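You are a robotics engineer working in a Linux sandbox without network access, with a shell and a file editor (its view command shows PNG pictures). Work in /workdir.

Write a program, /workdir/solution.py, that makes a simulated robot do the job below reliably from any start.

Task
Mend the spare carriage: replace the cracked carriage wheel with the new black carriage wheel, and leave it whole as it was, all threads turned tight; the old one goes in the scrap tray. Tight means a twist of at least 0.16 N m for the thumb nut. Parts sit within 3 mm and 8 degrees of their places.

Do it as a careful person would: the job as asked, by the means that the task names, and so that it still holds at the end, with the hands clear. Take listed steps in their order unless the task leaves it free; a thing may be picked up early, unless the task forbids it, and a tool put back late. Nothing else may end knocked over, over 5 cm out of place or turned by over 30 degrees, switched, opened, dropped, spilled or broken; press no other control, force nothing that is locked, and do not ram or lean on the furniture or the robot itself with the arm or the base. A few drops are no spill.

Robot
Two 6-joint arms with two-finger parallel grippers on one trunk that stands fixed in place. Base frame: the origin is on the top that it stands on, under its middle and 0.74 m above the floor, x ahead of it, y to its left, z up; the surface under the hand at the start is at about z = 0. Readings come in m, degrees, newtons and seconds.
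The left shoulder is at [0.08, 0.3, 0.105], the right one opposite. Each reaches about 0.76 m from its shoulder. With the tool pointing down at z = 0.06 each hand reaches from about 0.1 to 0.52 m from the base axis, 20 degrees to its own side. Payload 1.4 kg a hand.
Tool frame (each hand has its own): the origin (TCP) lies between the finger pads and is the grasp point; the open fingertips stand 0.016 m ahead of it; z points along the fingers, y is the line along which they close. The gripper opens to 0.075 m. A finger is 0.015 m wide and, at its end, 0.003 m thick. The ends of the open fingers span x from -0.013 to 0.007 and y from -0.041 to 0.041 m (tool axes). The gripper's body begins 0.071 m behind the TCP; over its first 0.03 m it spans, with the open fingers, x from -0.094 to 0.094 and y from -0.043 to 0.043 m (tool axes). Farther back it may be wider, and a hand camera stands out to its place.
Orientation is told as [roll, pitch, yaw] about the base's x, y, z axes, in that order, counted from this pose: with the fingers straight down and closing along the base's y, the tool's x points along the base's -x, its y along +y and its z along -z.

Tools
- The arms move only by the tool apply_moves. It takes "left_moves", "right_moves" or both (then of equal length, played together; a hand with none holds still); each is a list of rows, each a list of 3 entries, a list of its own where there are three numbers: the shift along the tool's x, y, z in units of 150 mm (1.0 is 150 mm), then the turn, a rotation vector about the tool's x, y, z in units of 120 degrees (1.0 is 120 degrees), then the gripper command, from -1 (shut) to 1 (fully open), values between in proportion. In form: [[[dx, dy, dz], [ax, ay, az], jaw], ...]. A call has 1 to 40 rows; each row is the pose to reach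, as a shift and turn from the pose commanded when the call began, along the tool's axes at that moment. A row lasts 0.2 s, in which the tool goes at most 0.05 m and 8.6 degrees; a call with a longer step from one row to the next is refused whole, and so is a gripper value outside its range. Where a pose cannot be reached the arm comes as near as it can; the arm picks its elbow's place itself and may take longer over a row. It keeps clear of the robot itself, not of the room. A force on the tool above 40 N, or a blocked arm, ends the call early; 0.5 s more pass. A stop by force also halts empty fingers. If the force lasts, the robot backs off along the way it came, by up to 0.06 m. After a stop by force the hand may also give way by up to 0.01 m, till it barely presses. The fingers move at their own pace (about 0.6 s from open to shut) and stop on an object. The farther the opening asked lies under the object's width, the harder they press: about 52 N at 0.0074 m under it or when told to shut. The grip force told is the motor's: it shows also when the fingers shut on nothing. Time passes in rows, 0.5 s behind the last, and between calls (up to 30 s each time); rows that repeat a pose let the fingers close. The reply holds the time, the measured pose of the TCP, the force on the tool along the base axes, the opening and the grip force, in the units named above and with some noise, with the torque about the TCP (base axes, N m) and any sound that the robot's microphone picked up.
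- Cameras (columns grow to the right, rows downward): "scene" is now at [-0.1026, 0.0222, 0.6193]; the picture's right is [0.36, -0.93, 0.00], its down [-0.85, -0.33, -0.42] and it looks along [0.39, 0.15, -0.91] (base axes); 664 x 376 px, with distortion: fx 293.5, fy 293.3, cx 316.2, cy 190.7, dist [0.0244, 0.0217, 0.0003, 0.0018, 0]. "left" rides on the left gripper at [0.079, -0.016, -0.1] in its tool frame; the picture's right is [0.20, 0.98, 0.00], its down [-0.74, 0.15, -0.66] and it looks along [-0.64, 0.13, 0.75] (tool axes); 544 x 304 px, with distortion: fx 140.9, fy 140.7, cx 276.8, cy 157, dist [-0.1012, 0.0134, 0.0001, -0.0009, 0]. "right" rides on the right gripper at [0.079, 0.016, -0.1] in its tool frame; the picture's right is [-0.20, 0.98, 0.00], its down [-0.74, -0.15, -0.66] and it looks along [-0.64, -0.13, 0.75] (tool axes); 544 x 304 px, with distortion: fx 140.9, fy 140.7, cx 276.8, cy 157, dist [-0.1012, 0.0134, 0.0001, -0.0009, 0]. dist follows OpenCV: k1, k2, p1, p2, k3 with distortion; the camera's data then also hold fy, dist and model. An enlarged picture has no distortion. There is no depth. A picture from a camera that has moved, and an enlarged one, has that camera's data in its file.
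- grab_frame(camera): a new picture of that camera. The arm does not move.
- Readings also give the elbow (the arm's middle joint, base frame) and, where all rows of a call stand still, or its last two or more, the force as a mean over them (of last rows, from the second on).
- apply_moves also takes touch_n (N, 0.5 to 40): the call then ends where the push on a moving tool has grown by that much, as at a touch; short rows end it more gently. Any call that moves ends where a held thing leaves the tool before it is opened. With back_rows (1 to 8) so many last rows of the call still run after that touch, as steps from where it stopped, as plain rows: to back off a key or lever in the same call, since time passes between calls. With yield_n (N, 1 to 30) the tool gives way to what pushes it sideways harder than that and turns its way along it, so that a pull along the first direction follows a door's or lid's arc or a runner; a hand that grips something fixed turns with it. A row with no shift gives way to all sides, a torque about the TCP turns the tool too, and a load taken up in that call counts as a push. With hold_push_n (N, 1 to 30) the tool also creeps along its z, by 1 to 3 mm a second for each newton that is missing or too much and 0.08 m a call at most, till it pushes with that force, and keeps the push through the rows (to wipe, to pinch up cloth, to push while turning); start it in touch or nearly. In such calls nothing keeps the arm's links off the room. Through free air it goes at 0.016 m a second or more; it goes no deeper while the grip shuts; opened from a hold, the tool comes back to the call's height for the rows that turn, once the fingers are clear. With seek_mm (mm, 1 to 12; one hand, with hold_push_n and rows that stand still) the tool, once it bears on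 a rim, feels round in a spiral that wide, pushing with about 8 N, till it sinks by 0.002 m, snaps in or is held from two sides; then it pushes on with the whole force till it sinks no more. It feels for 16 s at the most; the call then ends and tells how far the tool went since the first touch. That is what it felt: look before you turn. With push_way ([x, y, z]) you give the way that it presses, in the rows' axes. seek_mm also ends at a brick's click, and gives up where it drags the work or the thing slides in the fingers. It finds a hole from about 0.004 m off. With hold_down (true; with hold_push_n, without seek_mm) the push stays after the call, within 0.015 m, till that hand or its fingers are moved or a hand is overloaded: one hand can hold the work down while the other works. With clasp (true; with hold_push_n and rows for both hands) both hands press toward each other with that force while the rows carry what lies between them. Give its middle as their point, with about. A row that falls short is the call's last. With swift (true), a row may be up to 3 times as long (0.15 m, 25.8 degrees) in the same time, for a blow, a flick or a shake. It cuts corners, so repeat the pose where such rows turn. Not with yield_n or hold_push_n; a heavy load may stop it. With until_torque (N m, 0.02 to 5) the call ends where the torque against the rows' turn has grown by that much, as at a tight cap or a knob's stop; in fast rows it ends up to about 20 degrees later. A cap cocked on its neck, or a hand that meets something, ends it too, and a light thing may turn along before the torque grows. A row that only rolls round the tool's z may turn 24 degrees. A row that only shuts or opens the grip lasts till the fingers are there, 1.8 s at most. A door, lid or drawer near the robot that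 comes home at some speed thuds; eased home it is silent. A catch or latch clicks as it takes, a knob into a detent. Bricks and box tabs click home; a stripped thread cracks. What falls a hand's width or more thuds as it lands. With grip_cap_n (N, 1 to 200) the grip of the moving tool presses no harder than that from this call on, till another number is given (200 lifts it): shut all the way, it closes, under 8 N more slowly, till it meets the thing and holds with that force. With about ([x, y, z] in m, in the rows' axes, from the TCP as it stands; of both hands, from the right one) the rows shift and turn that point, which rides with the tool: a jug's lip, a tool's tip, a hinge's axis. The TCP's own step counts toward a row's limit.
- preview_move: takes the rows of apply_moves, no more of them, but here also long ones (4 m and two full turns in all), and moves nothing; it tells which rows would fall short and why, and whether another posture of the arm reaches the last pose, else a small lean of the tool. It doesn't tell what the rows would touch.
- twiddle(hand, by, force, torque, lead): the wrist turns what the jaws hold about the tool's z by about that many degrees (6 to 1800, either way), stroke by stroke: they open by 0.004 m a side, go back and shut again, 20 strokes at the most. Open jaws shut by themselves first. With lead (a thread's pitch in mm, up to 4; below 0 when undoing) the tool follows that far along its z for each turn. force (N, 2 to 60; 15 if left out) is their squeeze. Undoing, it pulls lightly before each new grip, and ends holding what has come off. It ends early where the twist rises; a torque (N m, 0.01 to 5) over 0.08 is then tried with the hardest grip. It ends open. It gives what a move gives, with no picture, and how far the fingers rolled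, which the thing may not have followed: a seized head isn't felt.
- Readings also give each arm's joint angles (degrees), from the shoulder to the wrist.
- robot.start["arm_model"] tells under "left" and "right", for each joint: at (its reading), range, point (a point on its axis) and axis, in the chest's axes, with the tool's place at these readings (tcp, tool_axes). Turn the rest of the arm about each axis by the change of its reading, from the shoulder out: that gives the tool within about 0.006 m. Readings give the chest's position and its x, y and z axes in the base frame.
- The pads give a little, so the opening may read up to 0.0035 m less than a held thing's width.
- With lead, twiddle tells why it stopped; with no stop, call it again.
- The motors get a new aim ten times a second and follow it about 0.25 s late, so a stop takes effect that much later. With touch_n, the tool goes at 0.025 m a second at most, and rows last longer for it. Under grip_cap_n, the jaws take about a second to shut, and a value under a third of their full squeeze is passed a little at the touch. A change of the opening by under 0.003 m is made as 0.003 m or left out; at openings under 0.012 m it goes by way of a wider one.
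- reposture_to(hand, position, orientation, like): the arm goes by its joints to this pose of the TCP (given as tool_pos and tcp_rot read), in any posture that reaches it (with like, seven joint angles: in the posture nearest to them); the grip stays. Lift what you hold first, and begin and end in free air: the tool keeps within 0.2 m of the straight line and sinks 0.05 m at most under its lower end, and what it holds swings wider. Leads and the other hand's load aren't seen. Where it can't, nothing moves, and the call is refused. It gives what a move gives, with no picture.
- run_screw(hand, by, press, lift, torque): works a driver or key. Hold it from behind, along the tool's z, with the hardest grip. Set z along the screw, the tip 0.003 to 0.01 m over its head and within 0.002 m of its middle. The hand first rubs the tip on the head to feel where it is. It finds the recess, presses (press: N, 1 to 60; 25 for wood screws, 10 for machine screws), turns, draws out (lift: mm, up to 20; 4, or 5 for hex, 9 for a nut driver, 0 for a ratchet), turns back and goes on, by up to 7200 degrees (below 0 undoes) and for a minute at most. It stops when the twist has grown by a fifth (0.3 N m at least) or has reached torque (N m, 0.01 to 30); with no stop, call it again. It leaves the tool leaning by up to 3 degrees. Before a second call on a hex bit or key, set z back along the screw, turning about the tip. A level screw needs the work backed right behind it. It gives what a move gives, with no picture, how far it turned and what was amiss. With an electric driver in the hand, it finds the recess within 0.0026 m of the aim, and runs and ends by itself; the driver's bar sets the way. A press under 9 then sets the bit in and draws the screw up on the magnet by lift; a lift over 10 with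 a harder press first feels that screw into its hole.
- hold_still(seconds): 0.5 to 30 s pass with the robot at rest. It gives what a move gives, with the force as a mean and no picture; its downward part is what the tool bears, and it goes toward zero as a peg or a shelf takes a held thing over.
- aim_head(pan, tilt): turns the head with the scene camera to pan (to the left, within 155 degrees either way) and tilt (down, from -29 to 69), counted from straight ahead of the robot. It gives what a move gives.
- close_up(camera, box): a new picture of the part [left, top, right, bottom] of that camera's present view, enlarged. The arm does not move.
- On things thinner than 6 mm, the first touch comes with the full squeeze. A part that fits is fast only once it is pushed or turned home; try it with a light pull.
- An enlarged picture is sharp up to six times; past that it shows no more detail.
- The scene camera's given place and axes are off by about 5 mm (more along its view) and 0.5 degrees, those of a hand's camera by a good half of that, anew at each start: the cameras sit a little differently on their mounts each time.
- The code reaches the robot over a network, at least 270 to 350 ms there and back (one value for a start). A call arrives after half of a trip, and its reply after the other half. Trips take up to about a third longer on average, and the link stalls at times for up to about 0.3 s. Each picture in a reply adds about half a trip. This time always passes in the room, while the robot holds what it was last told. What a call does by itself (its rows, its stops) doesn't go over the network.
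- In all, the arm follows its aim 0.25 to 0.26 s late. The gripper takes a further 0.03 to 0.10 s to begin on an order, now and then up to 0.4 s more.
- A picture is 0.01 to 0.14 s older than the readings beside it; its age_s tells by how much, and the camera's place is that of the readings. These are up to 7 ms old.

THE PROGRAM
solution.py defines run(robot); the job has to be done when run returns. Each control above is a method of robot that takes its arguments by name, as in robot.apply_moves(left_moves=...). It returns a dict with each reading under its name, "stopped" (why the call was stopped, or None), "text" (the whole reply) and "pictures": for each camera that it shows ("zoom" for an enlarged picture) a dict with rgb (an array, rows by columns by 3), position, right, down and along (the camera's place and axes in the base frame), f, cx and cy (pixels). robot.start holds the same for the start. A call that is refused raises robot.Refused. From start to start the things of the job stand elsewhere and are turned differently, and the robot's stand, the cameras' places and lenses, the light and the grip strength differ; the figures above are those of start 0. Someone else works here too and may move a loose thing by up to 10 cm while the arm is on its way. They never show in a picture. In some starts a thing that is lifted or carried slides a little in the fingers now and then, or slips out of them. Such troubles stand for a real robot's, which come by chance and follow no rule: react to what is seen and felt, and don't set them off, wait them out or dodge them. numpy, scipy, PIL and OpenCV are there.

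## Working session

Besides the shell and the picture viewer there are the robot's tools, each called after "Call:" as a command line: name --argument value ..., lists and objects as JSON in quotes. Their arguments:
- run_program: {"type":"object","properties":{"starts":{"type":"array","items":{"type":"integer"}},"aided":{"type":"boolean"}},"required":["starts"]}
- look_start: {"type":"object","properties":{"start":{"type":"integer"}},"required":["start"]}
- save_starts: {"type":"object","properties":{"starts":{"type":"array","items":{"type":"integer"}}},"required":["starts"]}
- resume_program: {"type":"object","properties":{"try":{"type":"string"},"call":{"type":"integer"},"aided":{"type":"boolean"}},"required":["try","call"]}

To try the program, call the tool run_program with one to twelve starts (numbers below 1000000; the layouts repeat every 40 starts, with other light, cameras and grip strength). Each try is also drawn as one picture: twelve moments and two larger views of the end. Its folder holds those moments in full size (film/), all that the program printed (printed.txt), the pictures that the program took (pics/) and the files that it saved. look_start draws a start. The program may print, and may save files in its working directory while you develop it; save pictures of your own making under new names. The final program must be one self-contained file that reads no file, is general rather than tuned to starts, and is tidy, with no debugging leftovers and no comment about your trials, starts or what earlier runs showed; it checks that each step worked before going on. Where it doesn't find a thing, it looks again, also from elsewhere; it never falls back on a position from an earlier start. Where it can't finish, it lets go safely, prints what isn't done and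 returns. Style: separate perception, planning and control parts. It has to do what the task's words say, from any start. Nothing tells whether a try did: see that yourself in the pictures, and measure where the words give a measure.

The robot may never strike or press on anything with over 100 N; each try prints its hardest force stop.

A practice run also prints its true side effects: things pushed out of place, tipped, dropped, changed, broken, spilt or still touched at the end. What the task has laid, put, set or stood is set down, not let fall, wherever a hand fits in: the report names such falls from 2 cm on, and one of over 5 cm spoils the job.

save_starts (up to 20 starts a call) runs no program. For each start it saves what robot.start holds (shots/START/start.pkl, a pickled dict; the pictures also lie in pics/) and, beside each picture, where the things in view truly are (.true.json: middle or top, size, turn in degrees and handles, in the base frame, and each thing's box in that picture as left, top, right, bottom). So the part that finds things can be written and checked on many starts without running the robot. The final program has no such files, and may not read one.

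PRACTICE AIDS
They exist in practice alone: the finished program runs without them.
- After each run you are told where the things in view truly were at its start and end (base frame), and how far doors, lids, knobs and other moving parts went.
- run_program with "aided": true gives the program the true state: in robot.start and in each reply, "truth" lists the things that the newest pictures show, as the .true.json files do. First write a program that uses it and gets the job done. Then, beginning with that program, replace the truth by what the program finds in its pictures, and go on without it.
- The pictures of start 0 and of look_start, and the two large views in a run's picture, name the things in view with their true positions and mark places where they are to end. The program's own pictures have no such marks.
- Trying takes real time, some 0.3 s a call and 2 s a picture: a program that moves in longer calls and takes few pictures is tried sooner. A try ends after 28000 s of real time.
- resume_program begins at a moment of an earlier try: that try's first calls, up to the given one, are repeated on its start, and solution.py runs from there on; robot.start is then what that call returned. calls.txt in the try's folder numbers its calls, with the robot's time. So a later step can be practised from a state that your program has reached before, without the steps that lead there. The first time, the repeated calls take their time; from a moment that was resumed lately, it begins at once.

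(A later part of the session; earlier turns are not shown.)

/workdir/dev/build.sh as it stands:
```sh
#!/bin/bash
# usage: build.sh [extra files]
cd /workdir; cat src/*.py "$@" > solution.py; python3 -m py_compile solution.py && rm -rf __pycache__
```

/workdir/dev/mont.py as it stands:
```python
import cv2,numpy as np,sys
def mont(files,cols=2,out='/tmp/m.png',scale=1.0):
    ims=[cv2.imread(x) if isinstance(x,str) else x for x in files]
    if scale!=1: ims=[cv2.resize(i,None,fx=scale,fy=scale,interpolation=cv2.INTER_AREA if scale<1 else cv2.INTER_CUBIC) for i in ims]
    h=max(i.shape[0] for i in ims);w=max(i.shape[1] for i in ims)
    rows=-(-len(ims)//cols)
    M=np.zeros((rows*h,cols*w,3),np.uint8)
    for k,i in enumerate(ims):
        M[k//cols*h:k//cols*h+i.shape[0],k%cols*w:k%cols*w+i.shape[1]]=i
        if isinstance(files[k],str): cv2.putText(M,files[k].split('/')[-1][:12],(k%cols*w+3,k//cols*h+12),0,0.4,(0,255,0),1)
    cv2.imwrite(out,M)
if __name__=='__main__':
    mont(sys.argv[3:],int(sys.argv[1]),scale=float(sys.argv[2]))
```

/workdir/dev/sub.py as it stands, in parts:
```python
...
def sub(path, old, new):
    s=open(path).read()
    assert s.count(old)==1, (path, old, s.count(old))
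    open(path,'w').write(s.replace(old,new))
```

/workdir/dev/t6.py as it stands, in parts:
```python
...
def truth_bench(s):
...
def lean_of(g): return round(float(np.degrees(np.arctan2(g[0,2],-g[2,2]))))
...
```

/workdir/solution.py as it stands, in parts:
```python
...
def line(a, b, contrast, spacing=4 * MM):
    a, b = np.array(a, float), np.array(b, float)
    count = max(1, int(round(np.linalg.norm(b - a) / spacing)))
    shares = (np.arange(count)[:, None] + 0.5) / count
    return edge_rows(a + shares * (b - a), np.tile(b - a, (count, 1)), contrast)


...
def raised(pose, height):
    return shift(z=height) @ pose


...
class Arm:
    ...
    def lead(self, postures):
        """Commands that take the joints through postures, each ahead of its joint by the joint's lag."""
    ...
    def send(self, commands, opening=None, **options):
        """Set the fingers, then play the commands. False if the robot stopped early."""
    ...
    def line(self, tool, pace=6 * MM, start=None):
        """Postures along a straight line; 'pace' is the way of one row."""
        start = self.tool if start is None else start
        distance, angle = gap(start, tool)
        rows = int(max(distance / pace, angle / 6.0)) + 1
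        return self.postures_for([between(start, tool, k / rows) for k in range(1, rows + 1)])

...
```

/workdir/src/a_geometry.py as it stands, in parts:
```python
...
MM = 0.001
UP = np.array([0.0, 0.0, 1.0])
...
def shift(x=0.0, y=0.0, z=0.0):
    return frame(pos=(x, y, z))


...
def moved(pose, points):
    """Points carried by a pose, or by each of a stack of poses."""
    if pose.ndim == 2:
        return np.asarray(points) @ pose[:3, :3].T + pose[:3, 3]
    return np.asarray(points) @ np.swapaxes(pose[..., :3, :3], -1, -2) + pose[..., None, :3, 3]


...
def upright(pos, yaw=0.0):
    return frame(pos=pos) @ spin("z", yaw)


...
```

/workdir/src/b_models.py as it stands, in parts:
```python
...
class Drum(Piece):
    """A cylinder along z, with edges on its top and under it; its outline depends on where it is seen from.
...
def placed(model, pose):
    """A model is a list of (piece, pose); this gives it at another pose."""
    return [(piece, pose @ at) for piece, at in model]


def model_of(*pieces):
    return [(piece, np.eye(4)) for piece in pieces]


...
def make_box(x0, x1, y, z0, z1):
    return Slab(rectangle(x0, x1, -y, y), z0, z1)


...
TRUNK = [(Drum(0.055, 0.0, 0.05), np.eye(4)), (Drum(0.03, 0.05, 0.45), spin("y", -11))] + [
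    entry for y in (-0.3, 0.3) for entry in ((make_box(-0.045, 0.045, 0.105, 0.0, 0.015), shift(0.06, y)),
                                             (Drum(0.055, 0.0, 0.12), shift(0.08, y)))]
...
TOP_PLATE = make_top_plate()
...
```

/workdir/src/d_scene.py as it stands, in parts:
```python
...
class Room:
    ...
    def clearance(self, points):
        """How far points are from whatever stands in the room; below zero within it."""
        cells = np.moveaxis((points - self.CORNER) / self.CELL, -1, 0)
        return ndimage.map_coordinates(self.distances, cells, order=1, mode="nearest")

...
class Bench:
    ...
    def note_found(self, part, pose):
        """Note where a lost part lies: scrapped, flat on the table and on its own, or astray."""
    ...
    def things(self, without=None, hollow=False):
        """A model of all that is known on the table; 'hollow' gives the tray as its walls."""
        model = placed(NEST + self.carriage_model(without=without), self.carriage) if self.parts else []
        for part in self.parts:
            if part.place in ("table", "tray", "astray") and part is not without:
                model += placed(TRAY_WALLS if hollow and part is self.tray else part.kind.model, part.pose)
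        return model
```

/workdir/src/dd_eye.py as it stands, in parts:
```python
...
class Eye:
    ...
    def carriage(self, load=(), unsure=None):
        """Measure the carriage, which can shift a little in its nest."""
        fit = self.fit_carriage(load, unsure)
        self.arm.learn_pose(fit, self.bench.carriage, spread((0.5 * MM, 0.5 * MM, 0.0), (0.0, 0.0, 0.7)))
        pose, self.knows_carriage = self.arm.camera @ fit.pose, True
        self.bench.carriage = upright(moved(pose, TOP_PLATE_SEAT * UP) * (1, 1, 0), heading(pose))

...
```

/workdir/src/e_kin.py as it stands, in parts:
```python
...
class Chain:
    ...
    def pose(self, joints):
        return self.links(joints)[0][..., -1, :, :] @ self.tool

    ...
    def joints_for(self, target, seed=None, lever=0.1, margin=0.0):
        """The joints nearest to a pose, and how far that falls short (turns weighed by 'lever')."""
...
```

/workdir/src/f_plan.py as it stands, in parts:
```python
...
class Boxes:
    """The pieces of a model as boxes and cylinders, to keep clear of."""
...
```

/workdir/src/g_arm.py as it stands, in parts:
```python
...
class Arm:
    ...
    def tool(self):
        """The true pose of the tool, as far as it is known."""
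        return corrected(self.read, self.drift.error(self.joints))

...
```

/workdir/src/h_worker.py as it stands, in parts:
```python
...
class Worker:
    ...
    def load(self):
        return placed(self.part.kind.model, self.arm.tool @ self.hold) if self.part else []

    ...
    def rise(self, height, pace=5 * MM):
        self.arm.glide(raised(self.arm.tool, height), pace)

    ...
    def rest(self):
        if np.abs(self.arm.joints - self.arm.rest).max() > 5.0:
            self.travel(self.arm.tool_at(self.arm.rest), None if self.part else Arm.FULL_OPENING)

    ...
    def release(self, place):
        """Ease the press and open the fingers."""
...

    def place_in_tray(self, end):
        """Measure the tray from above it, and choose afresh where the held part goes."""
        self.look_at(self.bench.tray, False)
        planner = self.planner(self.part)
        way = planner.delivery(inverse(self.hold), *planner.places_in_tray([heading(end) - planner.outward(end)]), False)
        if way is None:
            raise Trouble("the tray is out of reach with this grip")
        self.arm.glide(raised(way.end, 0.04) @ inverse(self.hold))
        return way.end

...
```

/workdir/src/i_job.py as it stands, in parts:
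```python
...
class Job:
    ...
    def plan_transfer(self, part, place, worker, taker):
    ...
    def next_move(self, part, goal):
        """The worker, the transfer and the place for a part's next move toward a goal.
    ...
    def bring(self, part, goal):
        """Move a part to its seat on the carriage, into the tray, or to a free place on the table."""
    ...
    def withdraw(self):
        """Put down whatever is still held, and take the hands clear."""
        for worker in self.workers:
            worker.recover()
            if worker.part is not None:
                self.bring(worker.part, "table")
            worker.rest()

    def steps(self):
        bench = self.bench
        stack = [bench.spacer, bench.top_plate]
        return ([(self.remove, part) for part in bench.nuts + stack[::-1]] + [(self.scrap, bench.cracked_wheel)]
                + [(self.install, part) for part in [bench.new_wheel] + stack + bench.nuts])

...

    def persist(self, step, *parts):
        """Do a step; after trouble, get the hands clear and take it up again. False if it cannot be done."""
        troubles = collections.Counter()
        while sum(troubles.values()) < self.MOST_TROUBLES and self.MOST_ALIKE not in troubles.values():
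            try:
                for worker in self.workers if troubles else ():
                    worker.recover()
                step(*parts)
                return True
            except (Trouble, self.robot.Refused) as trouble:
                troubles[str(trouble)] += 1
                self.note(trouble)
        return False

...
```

View /tmp/m.png

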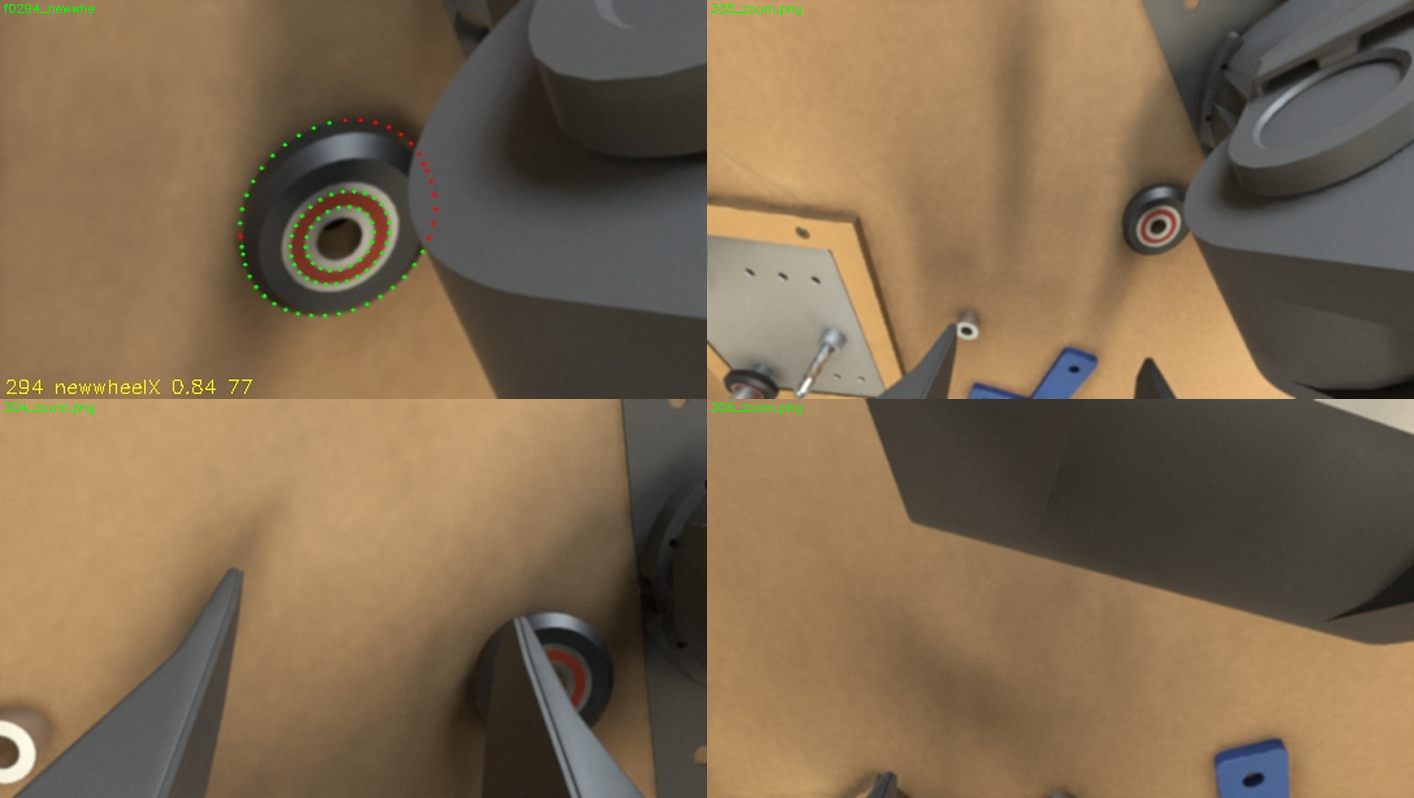

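```bash
cd /workdir && cat dev/t6.py; cat dev/t30.py | head -70; python3 - <<'EOF'
import pickle,numpy as np
np.set_printoptions(precision=3,suppress=True)
s=pickle.load(open('/workdir/shots/28/start.pkl','rb'))
m=s['arm_model']['left']
for k in m: print(k,np.array(m[k]))
EOF
```

```text
"""offline planner test on saved starts"""
from lib import *
class R: pass
def truth_bench(s):
    st=pickle.load(open(f'../shots/{s}/start.pkl','rb'))
    T=[t for c in ('scene','left','right') for t in json.load(open(f'../shots/{s}/pics/000_{c}.true.json'))['things']]
    r=R(); r.start=st; job=Job(r); b=job.bench
    top=[t for t in T if t['name']=='top plate'][0]
    b.set_carriage(upright([*top['centre'][:2],0],top['yaw']+90)@shift(.002),0)
    w=[t for t in T if t['name'][0]=='b' and t['centre'][2]<.01]; tr=[t for t in T if t['name']=='scrap tray' and 'centre' in t]
    if w: b.new_wheel.place,b.new_wheel.pose='table',upright([*w[0]['centre'][:2],0])
    if tr: b.tray.place,b.tray.pose='table',upright([*tr[0]['centre'][:2],0],tr[0]['yaw']+(90 if tr[0]['size'][0]<tr[0]['size'][1] else 0))
    pic=Picture(st['pictures']['scene'])
    job.overviews=[Overview(pic,pic.pose,[e for w in job.workers for e in w.arm.chain.body(w.arm.joints)])]; job.map_room()
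    job.workers.sort(key=lambda worker: np.linalg.norm(b.carriage[:2, 3] - worker.arm.chain.foot))
    return job
def lean_of(g): return round(float(np.degrees(np.arctan2(g[0,2],-g[2,2]))))
if __name__=='__main__':
  for s in map(int,sys.argv[1:]):
    job=truth_bench(s); b=job.bench; t0=time.time(); out=[]
    for step,part in job.steps():
        place={'remove':'table','scrap':'tray','install':'carriage'}[step.__name__]
        txt=''
        if part.kind is NUT_KIND and place=='table':
            k=job.workers[0].planner(part).strokes(); txt='S-- ' if k is None else f'S{k.lean}/{k.high-k.low:.0f} '
        if part.place=='lost' or (place=='tray' and b.tray.place=='lost'): out.append('??'); part.place=place if place!='tray' else 'lost'; continue
        ts=[job.plan_transfer(part,place,w,job.workers[0]) for w in (job.workers if part.kind in (NEW_WHEEL_KIND,CRACKED_WHEEL_KIND) else job.workers[:1])]
        out.append(txt+'|'.join('--' if t is None else f'{lean_of(t.grip)}:{t.cost:.1f}' for t in ts))
        ts=[t for t in ts if t]
        part.place=place
        if ts: part.pose=ts[0].end
        elif place!='carriage': part.place='lost'
    print(s,job.workers[0].arm.side,f'{time.time()-t0:.0f}s',', '.join(out),flush=True)
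"""offline Monte Carlo: plans for parts that lie on or beside the carriage"""
from t6 import *
rng=np.random.default_rng(1)
for s in map(int,sys.argv[1:]):
    job=truth_bench(s); b=job.bench
    for n in b.nuts: n.place='lost'
    for name,part,plate in (('nut',b.nuts[0],True),('nut',b.nuts[0],False),('spacer',b.spacer,False),('wheel',b.new_wheel,False)):
        b.top_plate.place='carriage' if plate else 'lost'
        if name!='nut': b.spacer.place='lost'
        if name=='wheel': b.cracked_wheel.place='lost'
        part.place='lost'; kind=part.kind
        solid=Boxes(placed(b.carriage_model()[1:],b.carriage))
        for tl in (0,90)+((180,) if name=='nut' else ()):
            res=collections.Counter(); bad=[]
            while sum(res.values())<14:
                xy=rng.uniform(-1,1,2)*(.07,.08); pose=b.carriage@upright((*xy,.0084),rng.uniform(0,360))@kind.tipped(tl+rng.normal())
                c=solid.clearance(moved(pose,kind.hull)).min()
                if c<0 or c>.012 and not (plate and abs(xy[1])<.03): continue
                part.kind,part.place,part.pose=kind,'astray',pose
                try:
                    w,t,pl=job.next_move(part,'table'); res['edge' if part.kind is not kind else 'ok']+=1
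                except Trouble: res['none']+=1; bad.append((xy*1e3).round().astype(int).tolist())
                part.kind,part.place=kind,'lost'
            print(s,name,'plate' if plate else '',tl,dict(res),bad,flush=True)
at [ 0.58 25.42  0.   73.74 81.52 89.26  0.81]
range [[-148.  173.]
 [ -88.  118.]
 [   0.    0.]
 [   2.  175.]
 [ -88.   88.]
 [   2.  178.]
 [-118.  118.]]
point [[ 0.06   0.3   -0.041]
 [ 0.08   0.3    0.   ]
 [ 0.08   0.3    0.   ]
 [ 0.193  0.299  0.238]
 [ 0.445  0.296  0.259]
 [ 0.483  0.296  0.184]
 [ 0.443  0.296  0.149]]
axis [[ 0.     0.    -1.   ]
 [ 0.01   1.     0.   ]
 [ 0.     0.     0.   ]
 [ 0.01   1.     0.   ]
 [ 0.01   1.     0.   ]
 [ 1.    -0.01  -0.012]
 [ 0.012  0.013  1.   ]]
slides [False False False False False False False]
tcp [0.398 0.294 0.019]
tool_axes [[-1.    -0.004  0.012]
 [-0.004  1.    -0.013]
 [-0.012 -0.013 -1.   ]]
```

```bash
cd /workdir && for f in runs/0{1[6-9],22}_start*/log.txt; do grep -H "is not where it was" $f | cut -c1-120; done; for f in runs/022_start{112,234}; do grep -A12 "is not where it was" $f/log.txt | grep "seek\|looked\|examine" | cut -c1-200; done
```

```text
runs/016_start43/log.txt: 426  938.1  !! TROUBLE the thumb nut is not where it was
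runs/017_start11/log.txt: 345  671.3  !! TROUBLE the cracked wheel is not where it was
runs/017_start11/log.txt: 356  688.1  !! TROUBLE the cracked wheel is not where it was
runs/017_start11/log.txt: 396  733.6  !! TROUBLE the cracked wheel is not where it was
runs/017_start11/log.txt: 405  748.2  !! TROUBLE the cracked wheel is not where it was
runs/018_start41/log.txt: 323  674.8  !! TROUBLE the spacer is not where it was
runs/018_start67/log.txt: 647 1385.7  !! TROUBLE the thumb nut is not where it was
runs/022_start108/log.txt: 263  571.1  !! TROUBLE the new wheel is not where it was
runs/022_start112/log.txt: 356  750.0  !! TROUBLE the thumb nut is not where it was
runs/022_start234/log.txt: 303  653.8  !! TROUBLE the spacer is not where it was
 363  753.2      seek thumb nut [289.7 350.7   0. ] 0.06 -> None TRUTH []
 309  657.1      seek spacer [291.8 309.5   0. ] 0.06 -> (array([262.9, 263.6,   5.1]), [0.01, 0.0, 1.0]) TRUTH []
 309  657.1    looked spacer(table 0.0) [262.8 263.5 0.0 h7 t0.0]
```

```bash
cd /workdir/dev && cat lib.py | head -30 && cat > t33.py <<'EOF'
"""offline Monte Carlo: parts shifted by the other person just before they are fetched"""
from t6 import *
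rng=np.random.default_rng(2)
N=int(sys.argv[1])
for s in map(int,sys.argv[2:]):
    job=truth_bench(s); b=job.bench
    if b.new_wheel.place=='lost' or b.tray.place=='lost':
        print(s,'not all shown'); 
        if b.new_wheel.place=='lost': continue
        b.tray.place,b.tray.pose='table',upright((.6,.45*np.sign(b.carriage[1,3]),0))
    t=job.plan_transfer(b.top_plate,'table',job.workers[0],job.workers[0]); job.reserved=placed(TOP_PLATE,t.end)
    out=[]
    for step,part in job.steps():
        if step==job.remove:
            w,t,pl=job.next_move(part,'table'); part.place,part.pose='table',t.end
        elif step==job.scrap: part.place,part.pose='tray',b.tray.pose
        else:
            home=part.pose; bad=[]; n=0; hard=0
            while n<(3*N if part is b.new_wheel else N):
                a=rng.uniform(0,7); pose=shift(*(rng.uniform(.04,.1)*np.array([np.cos(a),np.sin(a)])))@home
                part.place='lost'
                pts=moved(pose,part.kind.hull)
                if Boxes(b.things()+[TRUNK[0],TRUNK[2],TRUNK[4]]).clearance(pts).min()<.003 or b.room.clearance(pts+.02*UP).min()<-.01: n+=.1; continue
                n+=1; b.note_found(part,pose)
                try: w,t,pl=job.next_move(part,'carriage'); hard+=t.cost>12
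                except Trouble: bad.append((pose[:2,3]*1e3).round().astype(int).tolist())
            out.append(f'{part.kind.name.split()[-1]} h{hard} {bad or ""}'); part.place='carriage'
    print(s,' | '.join(out),flush=True)
EOF
(timeout 560 python3 t33.py 4 $(seq 0 2 39) > /tmp/mc_a.txt 2>&1 &) ; timeout 560 python3 t33.py 4 $(seq 1 2 39) > /tmp/mc_b.txt 2>&1; cat /tmp/mc_a.txt /tmp/mc_b.txt
```

```text
import glob,pickle,json,sys,time
_src=''.join(open(f).read() for f in sorted(glob.glob('/workdir/src/*.py')))
exec(compile(_src,'all','exec'))
from mont import mont
np.set_printoptions(precision=2,suppress=True,linewidth=200)
def read_pose(r,side):
    return frame(Rotation.from_euler('xyz',r[side+'_tcp_rot'],degrees=True).as_matrix()@FINGERS_DOWN,r[side+'_tool_pos'])
def true_carriage(T):
    nuts=np.array([x['centre'] for x in T if x['name']=='thumb nut']); yaw=[x['yaw'] for x in T if x['name']=='top plate'][0]+90
    c=nuts.mean(0)[:2]-spin('z',yaw)[:2,:2]@POSTS.mean(0)
    return upright([*c,0],yaw)
def draw(fit,pose=None,scale=1,gain=1):
    pose=fit.pose if pose is None else pose
    im=np.clip(fit.picture.rgb[:,:,::-1]*gain,0,255).astype(np.uint8).copy()
    im=cv2.resize(im,None,fx=scale,fy=scale,interpolation=cv2.INTER_CUBIC)
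    cs,_=cv2.findContours(cv2.resize(fit.covered,None,fx=scale,fy=scale),cv2.RETR_LIST,cv2.CHAIN_APPROX_SIMPLE); cv2.drawContours(im,cs,-1,(255,0,255),1)
    rows=fit.samples(pose)
    if len(rows):
        px,n=fit.in_picture(rows,pose); off,m=fit.nearest_edges(rows,px,n,2)
        for p,o,k in zip(px,off,m):
            q=((p+0.5)*scale-0.5)*16
            cv2.circle(im,(int(q[0]),int(q[1])),16,(0,255,0) if k>.3 and abs(o)<1.3 else (0,0,255),-1,cv2.LINE_AA,4)
    cv2.putText(im,f'{fit.share:.2f} {fit.count}',(3,im.shape[0]-5),0,0.45,(0,255,255),1)
    return im
0 wheel h0  | spacer h0  | plate h0  | nut h0  | nut h0  | nut h0 
2 not all shown
2 wheel h0  | spacer h0  | plate h0  | nut h0  | nut h0  | nut h0 
4 wheel h0  | spacer h0  | plate h0  | nut h0  | nut h0  | nut h0 
6 not all shown
6 wheel h0  | spacer h0  | plate h0  | nut h0  | nut h0  | nut h0 
8 wheel h0  | spacer h0  | plate h0  | nut h0  | nut h0  | nut h0 
10 wheel h0  | spacer h0  | plate h0  | nut h0  | nut h0  | nut h0 
12 wheel h0  | spacer h0  | plate h0  | nut h0  | nut h0  | nut h0 
14 not all shown
14 wheel h0  | spacer h0  | plate h0  | nut h0  | nut h0  | nut h0 
16 wheel h0  | spacer h0  | plate h0  | nut h0  | nut h0  | nut h0 
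18 wheel h0  | spacer h0  | plate h0  | nut h0  | nut h0  | nut h0 
20 wheel h0  | spacer h0  | plate h0  | nut h0  | nut h0  | nut h0 
22 wheel h0  | spacer h0  | plate h0  | nut h0  | nut h0  | nut h0 
24 wheel h0 [[131, 273]] | spacer h0  | plate h0  | nut h0  | nut h0  | nut h0 
26 wheel h0  | spacer h0  | plate h0  | nut h0  | nut h0  | nut h0 
28 wheel h0  | spacer h0  | plate h0  | nut h0  | nut h0  | nut h0 
30 wheel h0  | spacer h0  | plate h0  | nut h0  | nut h0  | nut h0 
32 wheel h1  | spacer h0  | plate h0  | nut h0  | nut h0  | nut h0 
34 wheel h0  | spacer h0  | plate h0  | nut h0  | nut h0  | nut h0 
36 wheel h0  | spacer h0  | plate h0  | nut h0  | nut h0  | nut h0 
1 wheel h0  | spacer h0  | plate h0  | nut h0  | nut h0  | nut h0 
3 wheel h0  | spacer h0  | plate h0  | nut h0  | nut h0  | nut h0 
5 wheel h0  | spacer h0  | plate h0  | nut h0  | nut h0  | nut h0 
7 wheel h0  | spacer h0  | plate h0  | nut h0  | nut h0  | nut h0 
9 wheel h0  | spacer h0  | plate h0  | nut h0  | nut h0  | nut h0 
11 wheel h0  | spacer h0  | plate h0  | nut h0  | nut h0  | nut h0 
13 wheel h0  | spacer h0  | plate h0  | nut h0  | nut h0  | nut h0 
15 wheel h0  | spacer h0  | plate h0  | nut h0  | nut h0  | nut h0 
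17 wheel h0  | spacer h0  | plate h0  | nut h0  | nut h0  | nut h0 
19 wheel h0  | spacer h0  | plate h0  | nut h0  | nut h0  | nut h0 
21 wheel h0  | spacer h0  | plate h0  | nut h0  | nut h0  | nut h0 
23 wheel h0  | spacer h0  | plate h0  | nut h0  | nut h0  | nut h0 
25 wheel h0  | spacer h0  | plate h0  | nut h0  | nut h0  | nut h0 
27 wheel h0  | spacer h0  | plate h0  | nut h0  | nut h0  | nut h0 
29 wheel h0  | spacer h0  | plate h0  | nut h0  | nut h0  | nut h0 
31 wheel h0  | spacer h0  | plate h0  | nut h0  | nut h0  | nut h0 
33 wheel h0  | spacer h0  | plate h0  | nut h0  | nut h0  | nut h0 
35 wheel h0  | spacer h0  | plate h0  | nut h0  | nut h0  | nut h0 
37 not all shown
37 wheel h0  | spacer h0  | plate h0  | nut h0  | nut h0  | nut h0 
39 wheel h0  | spacer h0  | plate h0  | nut h0  | nut h0  | nut h0 
```

```bash
cd /workdir && for d in runs/022_start*; do echo "== $d $(grep -c 'pressed' $d/log.txt) presses; tight: $(grep 'tightened' $d/log.txt | awk '{for(i=1;i<=NF;i++){if($i=="tightened")a=$(i+1); if($i=="T")printf "%s/%s ",a,$(i+1)}}') cpu $(tail -1 $d/log.txt | awk '{print $NF}')"; grep '!!' $d/log.txt | grep -v "022_start108" | cut -c1-170; done | grep -v "no arm can"
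```

```text
== runs/022_start108 0 presses; tight:  cpu 25.381
 263  571.1  !! TROUBLE the new wheel is not where it was
== runs/022_start112 16 presses; tight: True/0.62 True/0.41 True/0.47  cpu 33.298
 356  750.0  !! TROUBLE the thumb nut is not where it was
 448  959.0      !! STOP apply_moves stopped in row 33 (left hand): the torque grew by the amount asked; the commanded pose is now the measured one
 523 1139.9      !! STOP apply_moves stopped in row 4 (left hand): the torque grew by the amount asked; the commanded pose is now the measured one
 597 1316.5      !! STOP apply_moves stopped in row 4 (left hand): the torque grew by the amount asked; the commanded pose is now the measured one
== runs/022_start215 16 presses; tight: True/0.38 True/0.41 True/0.67  cpu 27.652
 409  919.7      !! STOP apply_moves stopped in row 33 (right hand): the torque grew by the amount asked; the commanded pose is now the measured one
 481 1104.1      !! STOP apply_moves stopped in row 23 (right hand): the torque grew by the amount asked; the commanded pose is now the measured one
 558 1294.5      !! STOP apply_moves stopped in row 26 (right hand): the torque grew by the amount asked; the commanded pose is now the measured one
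== runs/022_start216 17 presses; tight: True/0.5 True/0.64 True/0.44  cpu 26.953
 416  942.3      !! STOP apply_moves stopped in row 4 (left hand): the torque grew by the amount asked; the commanded pose is now the measured one
 486 1115.3      !! STOP apply_moves stopped in row 4 (left hand): the torque grew by the amount asked; the commanded pose is now the measured one
 574 1330.6      !! STOP apply_moves stopped in row 4 (left hand): the torque grew by the amount asked; the commanded pose is now the measured one
== runs/022_start217 24 presses; tight: True/0.48 True/0.59 True/0.46  cpu 31.64
 447  954.4      !! STOP apply_moves stopped in row 33 (left hand): the torque grew by the amount asked; the commanded pose is now the measured one
 527 1161.0      !! STOP apply_moves stopped in row 4 (left hand): the torque grew by the amount asked; the commanded pose is now the measured one
 553 1202.2      !! STOP apply_moves stopped in row 8 (left hand): the held thing left the tool; the commanded pose is now the measured one
 553 1202.2  !! TROUBLE stopped in row 8 (left hand): the held thing left the tool; the commanded pose is now the measured one
 620 1378.4      !! STOP apply_moves stopped in row 24 (left hand): the torque grew by the amount asked; the commanded pose is now the measured one
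== runs/022_start226 17 presses; tight: True/0.61 True/0.41 True/0.42  cpu 28.042
 428  951.0      !! STOP apply_moves stopped in row 4 (left hand): the torque grew by the amount asked; the commanded pose is now the measured one
 502 1141.4      !! STOP apply_moves stopped in row 5 (left hand): the torque grew by the amount asked; the commanded pose is now the measured one
 574 1334.1      !! STOP apply_moves stopped in row 24 (left hand): the torque grew by the amount asked; the commanded pose is now the measured one
== runs/022_start229 13 presses; tight: True/0.78 True/0.65 True/0.57  cpu 29.497
 454  975.0      !! STOP apply_moves stopped in row 25 (left hand): the torque grew by the amount asked; the commanded pose is now the measured one
 559 1218.9      !! STOP apply_moves stopped in row 14 (left hand): the torque grew by the amount asked; the commanded pose is now the measured one
 637 1425.8      !! STOP apply_moves stopped in row 11 (left hand): the torque grew by the amount asked; the commanded pose is now the measured one
== runs/022_start233 18 presses; tight: True/0.54 True/0.53 True/0.51  cpu 27.054
 413  889.6      !! STOP apply_moves stopped in row 32 (right hand): the torque grew by the amount asked; the commanded pose is now the measured one
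 421  900.6      !! TEXT right hand out of reach, approached as far as the arm can: row 1 (row 1: the arm can't take that pose from this posture; short by 0.0 m and 4.0 d
 481 1056.7      !! STOP apply_moves stopped in row 26 (right hand): the torque grew by the amount asked; the commanded pose is now the measured one
 489 1068.6      !! TEXT right hand out of reach, approached as far as the arm can: row 1 (row 1: the arm can't take that pose from this posture; short by 0.0 m and 3.0 d
 553 1240.8      !! STOP apply_moves stopped in row 25 (right hand): the torque grew by the amount asked; the commanded pose is now the measured one
 562 1253.9      !! TEXT right hand out of reach, approached as far as the arm can: row 1 (row 1: the arm can't take that pose from this posture; short by 0.0 m and 3.0 d
== runs/022_start234 18 presses; tight: True/0.48 True/0.56 True/0.51  cpu 31.586
 303  653.8  !! TROUBLE the spacer is not where it was
 355  745.5      !! STOP apply_moves stopped in row 7 (left hand): the held thing left the tool; the commanded pose is now the measured one
 355  745.5  !! TROUBLE stopped in row 7 (left hand): the held thing left the tool; the commanded pose is now the measured one
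 464 1013.5      !! STOP apply_moves stopped in row 4 (left hand): the torque grew by the amount asked; the commanded pose is now the measured one
 543 1212.0      !! STOP apply_moves stopped in row 4 (left hand): the torque grew by the amount asked; the commanded pose is now the measured one
 627 1411.3      !! STOP apply_moves stopped in row 3 (left hand): the torque grew by the amount asked; the commanded pose is now the measured one
== runs/022_start235 15 presses; tight: True/0.48 True/0.4 True/0.51  cpu 33.644
 335  720.8      !! STOP apply_moves stopped in row 9 (right hand): the held thing left the tool; the commanded pose is now the measured one
 335  720.8  !! TROUBLE stopped in row 9 (right hand): the held thing left the tool; the commanded pose is now the measured one
 442  961.5      !! STOP apply_moves stopped in row 5 (right hand): the torque grew by the amount asked; the commanded pose is now the measured one
 473 1012.2        !! STOP apply_moves stopped in row 6 (right hand): the held thing left the tool; the commanded pose is now the measured one
 473 1012.2  !! TROUBLE stopped in row 6 (right hand): the held thing left the tool; the commanded pose is now the measured one
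 546 1209.3      !! STOP apply_moves stopped in row 4 (right hand): the torque grew by the amount asked; the commanded pose is now the measured one
 622 1403.9      !! STOP apply_moves stopped in row 6 (right hand): the torque grew by the amount asked; the commanded pose is now the measured one
== runs/022_start238 21 presses; tight: True/0.55 True/0.46 True/0.6  cpu 27.843
 191  448.1      !! STOP apply_moves stopped in row 5 (left hand): the torque grew by the amount asked; the commanded pose is now the measured one
 449  978.7      !! STOP apply_moves stopped in row 4 (left hand): the torque grew by the amount asked; the commanded pose is now the measured one
 531 1176.9      !! STOP apply_moves stopped in row 11 (left hand): the torque grew by the amount asked; the commanded pose is now the measured one
 606 1361.2      !! STOP apply_moves stopped in row 4 (left hand): the torque grew by the amount asked; the commanded pose is now the measured one
== runs/022_start239 20 presses; tight: True/0.75 True/0.54 True/0.45  cpu 27.183
 421  908.4      !! STOP apply_moves stopped in row 32 (left hand): the torque grew by the amount asked; the commanded pose is now the measured one
 496 1089.9      !! STOP apply_moves stopped in row 4 (left hand): the torque grew by the amount asked; the commanded pose is now the measured one
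 572 1271.7      !! STOP apply_moves stopped in row 25 (left hand): the torque grew by the amount asked; the commanded pose is now the measured one
```

```bash
cd /workdir && cat > /tmp/e2.py <<'EOF'
import sys; sys.path.append('/workdir/dev')
from sub import sub
sub('src/h_worker.py','''    def place_in_tray(self, end):''','''    def let_go(self):
        """Lower the held part where it is until it rests on something, and leave it there."""
        arm = self.arm
        height = moved(arm.tool @ self.hold, self.part.kind.hull)[:, 2].min()
        arm.send(arm.lead(arm.line(raised(arm.tool, -height), 3 * MM)), touch_n=10.0)
        self.release("lost")
        self.rise(0.03)

    def place_in_tray(self, end):''')
sub('src/i_job.py','''            if worker.part is not None:
                self.bring(worker.part, "table")
            worker.rest()
''','''            if worker.part is not None:
                self.persist(self.bring, worker.part, "table")
            if worker.part is not None:
                worker.let_go()
            worker.rest()
''')
sub('src/i_job.py','''    def persist(self, step, *parts):''','''    def persist(self, step, *arguments):''')
sub('src/i_job.py','''                step(*parts)
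                return True
            except (Trouble, self.robot.Refused) as trouble:''','''                step(*arguments)
                return True
            except (Trouble, self.robot.Refused, ValueError) as trouble:''')
EOF
python3 /tmp/e2.py; dev/build.sh && awk 'length>128{print FILENAME": "FNR": "length}' solution.py; wc -l solution.py; sed -n 28,135p src/a_geometry.py
```

```text
2280 solution.py


def frame(rot=None, pos=None):
    out = np.eye(4)
    if rot is not None:
        out[:3, :3] = rot
    if pos is not None:
        out[:3, 3] = pos
    return out


def shift(x=0.0, y=0.0, z=0.0):
    return frame(pos=(x, y, z))


def spin(axis, degrees):
    """Pure rotation about the axis 'x', 'y' or 'z'."""
    c, s = np.cos(np.radians(degrees)), np.sin(np.radians(degrees))
    i, j = {"x": (1, 2), "y": (2, 0), "z": (0, 1)}[axis]
    out = np.eye(4)
    out[i, i], out[i, j], out[j, i], out[j, j] = c, -s, s, c
    return out


def inverse(pose):
    return frame(pose[:3, :3].T, -pose[:3, :3].T @ pose[:3, 3])


def moved(pose, points):
    """Points carried by a pose, or by each of a stack of poses."""
    if pose.ndim == 2:
        return np.asarray(points) @ pose[:3, :3].T + pose[:3, 3]
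    return np.asarray(points) @ np.swapaxes(pose[..., :3, :3], -1, -2) + pose[..., None, :3, 3]


def rotations(vectors):
    """Rotation matrices of rotation vectors (radians)."""
    return Rotation.from_rotvec(np.reshape(vectors, (-1, 3))).as_matrix().reshape(np.shape(vectors) + (3,))


def pose_error(target, pose):
    """Shift and rotation vector, along the base's axes, from a pose to a target."""
    turn = target[..., :3, :3] @ np.swapaxes(pose[..., :3, :3], -1, -2)
    vectors = Rotation.from_matrix(turn.reshape(-1, 3, 3)).as_rotvec().reshape(turn.shape[:-1])
    return np.concatenate([target[..., :3, 3] - pose[..., :3, 3], vectors], -1)


def corrected(pose, error):
    """A pose after a shift and a turn along the base's axes."""
    out = np.array(pose)
    out[..., :3, :3] = rotations(error[..., 3:]) @ pose[..., :3, :3]
    out[..., :3, 3] += error[..., :3]
    return out


def from_twist(twist):
    """Pose from a shift and a rotation vector (radians)."""
    return frame(rotations(twist[3:]), twist[:3])


def to_twist(pose):
    return np.r_[pose[:3, 3], Rotation.from_matrix(pose[:3, :3]).as_rotvec()]


def between(a, b, share):
    """The pose that share of the way from a to b."""
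    return a @ from_twist(to_twist(inverse(a) @ b) * share)


def gap(a, b):
    """Distance and angle between two poses."""
    twist = to_twist(inverse(a) @ b)
    return np.linalg.norm(twist[:3]), np.degrees(np.linalg.norm(twist[3:]))


def wrapped(degrees, period=360.0):
    return (degrees + period / 2) % period - period / 2


def bearing(vector):
    return np.degrees(np.arctan2(vector[..., 1], vector[..., 0]))


def heading(pose):
    return bearing(pose[:3, 0])


def tilt(pose):
    return np.degrees(np.arccos(np.clip(pose[2, 2], -1.0, 1.0)))


def upright(pos, yaw=0.0):
    return frame(pos=pos) @ spin("z", yaw)


def turned_like(pose, like):
    """A pose turned about its own z so that its x comes nearest to that of another."""
    return pose @ spin("z", bearing(pose[:3, :3].T @ like[:3, 0]))


def unit(vectors):
    vectors = np.asarray(vectors, float)
    return vectors / np.maximum(np.linalg.norm(vectors, axis=-1, keepdims=True), 1e-12)
```

```bash
cd /workdir/dev && cat > t34.py <<'EOF'
from t6 import *
import lib
job=truth_bench(28); b=job.bench
for n in b.nuts+[b.top_plate,b.spacer,b.cracked_wheel]: n.place='lost'
def tr():
    for p in ((.130,.318),(.131,.273),(.14,.3),(.15,.3),(.125,.35),(.125,.25),(.16,.29)):
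        b.new_wheel.place,b.new_wheel.pose='table',upright((*p,0))
        try:
            w,t,pl=job.next_move(b.new_wheel,'carriage'); tool=t.start@t.grip; j=w.arm.joints_for(tool)[0]
            print(p,w.arm.side,pl,round(t.cost,1),lean_of(t.grip),tool[:3,2],j)
        except Trouble as e: print(p,e)
tr()
TRUNK[:]=TRUNK[:2]+[e for y in (-.3,.3) for e in placed(model_of(make_box(-0.045, 0.04, 0.105, 0.0, 0.015),Drum(.04,0,.06),Drum(.058,.06,.14)),shift(.06,y))]
tr()
EOF
python3 t34.py
```

```text
(0.13, 0.318) no arm can bring the new wheel to the carriage
(0.131, 0.273) no arm can bring the new wheel to the carriage
(0.14, 0.3) left carriage 10.1 -40 [-0.64  0.   -0.77] [ -0.01  18.41 131.6   69.99  90.    -0.  ]
(0.15, 0.3) left carriage 6.6 -40 [-0.62 -0.17 -0.77] [ -9.4   19.74 129.59  70.54  86.4    4.29]
(0.125, 0.35) left carriage 16.6 -40 [-0.59 -0.25 -0.77] [-27.9   18.41 131.57  69.9   93.39  -4.05]
(0.125, 0.25) left carriage 16.6 -40 [-0.59  0.25 -0.77] [ 27.89  18.41 131.57  69.9   86.61   4.04]
(0.16, 0.29) left carriage 6.5 -40 [-0.59 -0.26 -0.77] [-12.34  20.3  128.61  70.48  82.35   9.2 ]
(0.13, 0.318) no arm can bring the new wheel to the carriage
(0.131, 0.273) no arm can bring the new wheel to the carriage
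(0.14, 0.3) left carriage 8.9 -40 [-0.64  0.   -0.77] [ -0.01  18.41 131.6   69.99  90.    -0.  ]
(0.15, 0.3) left carriage 6.5 -40 [-0.62 -0.17 -0.77] [ -9.4   19.74 129.59  70.54  86.4    4.29]
(0.125, 0.35) left carriage 9.5 -40 [-0.59 -0.25 -0.77] [-27.9   18.41 131.57  69.9   93.39  -4.05]
(0.125, 0.25) left carriage 9.5 -40 [-0.59  0.25 -0.77] [ 27.89  18.41 131.57  69.9   86.61   4.04]
(0.16, 0.29) left carriage 5.4 -30 [-0.08  0.49 -0.87] [ 48.57   0.38 143.43  62.25 105.43 -28.56]
```

```bash
cd /workdir && dev/build.sh dev/trace.py && python3 -c "
import ast;ast.parse(open('/workdir/solution.py').read())"
```

```text
(no output)
```

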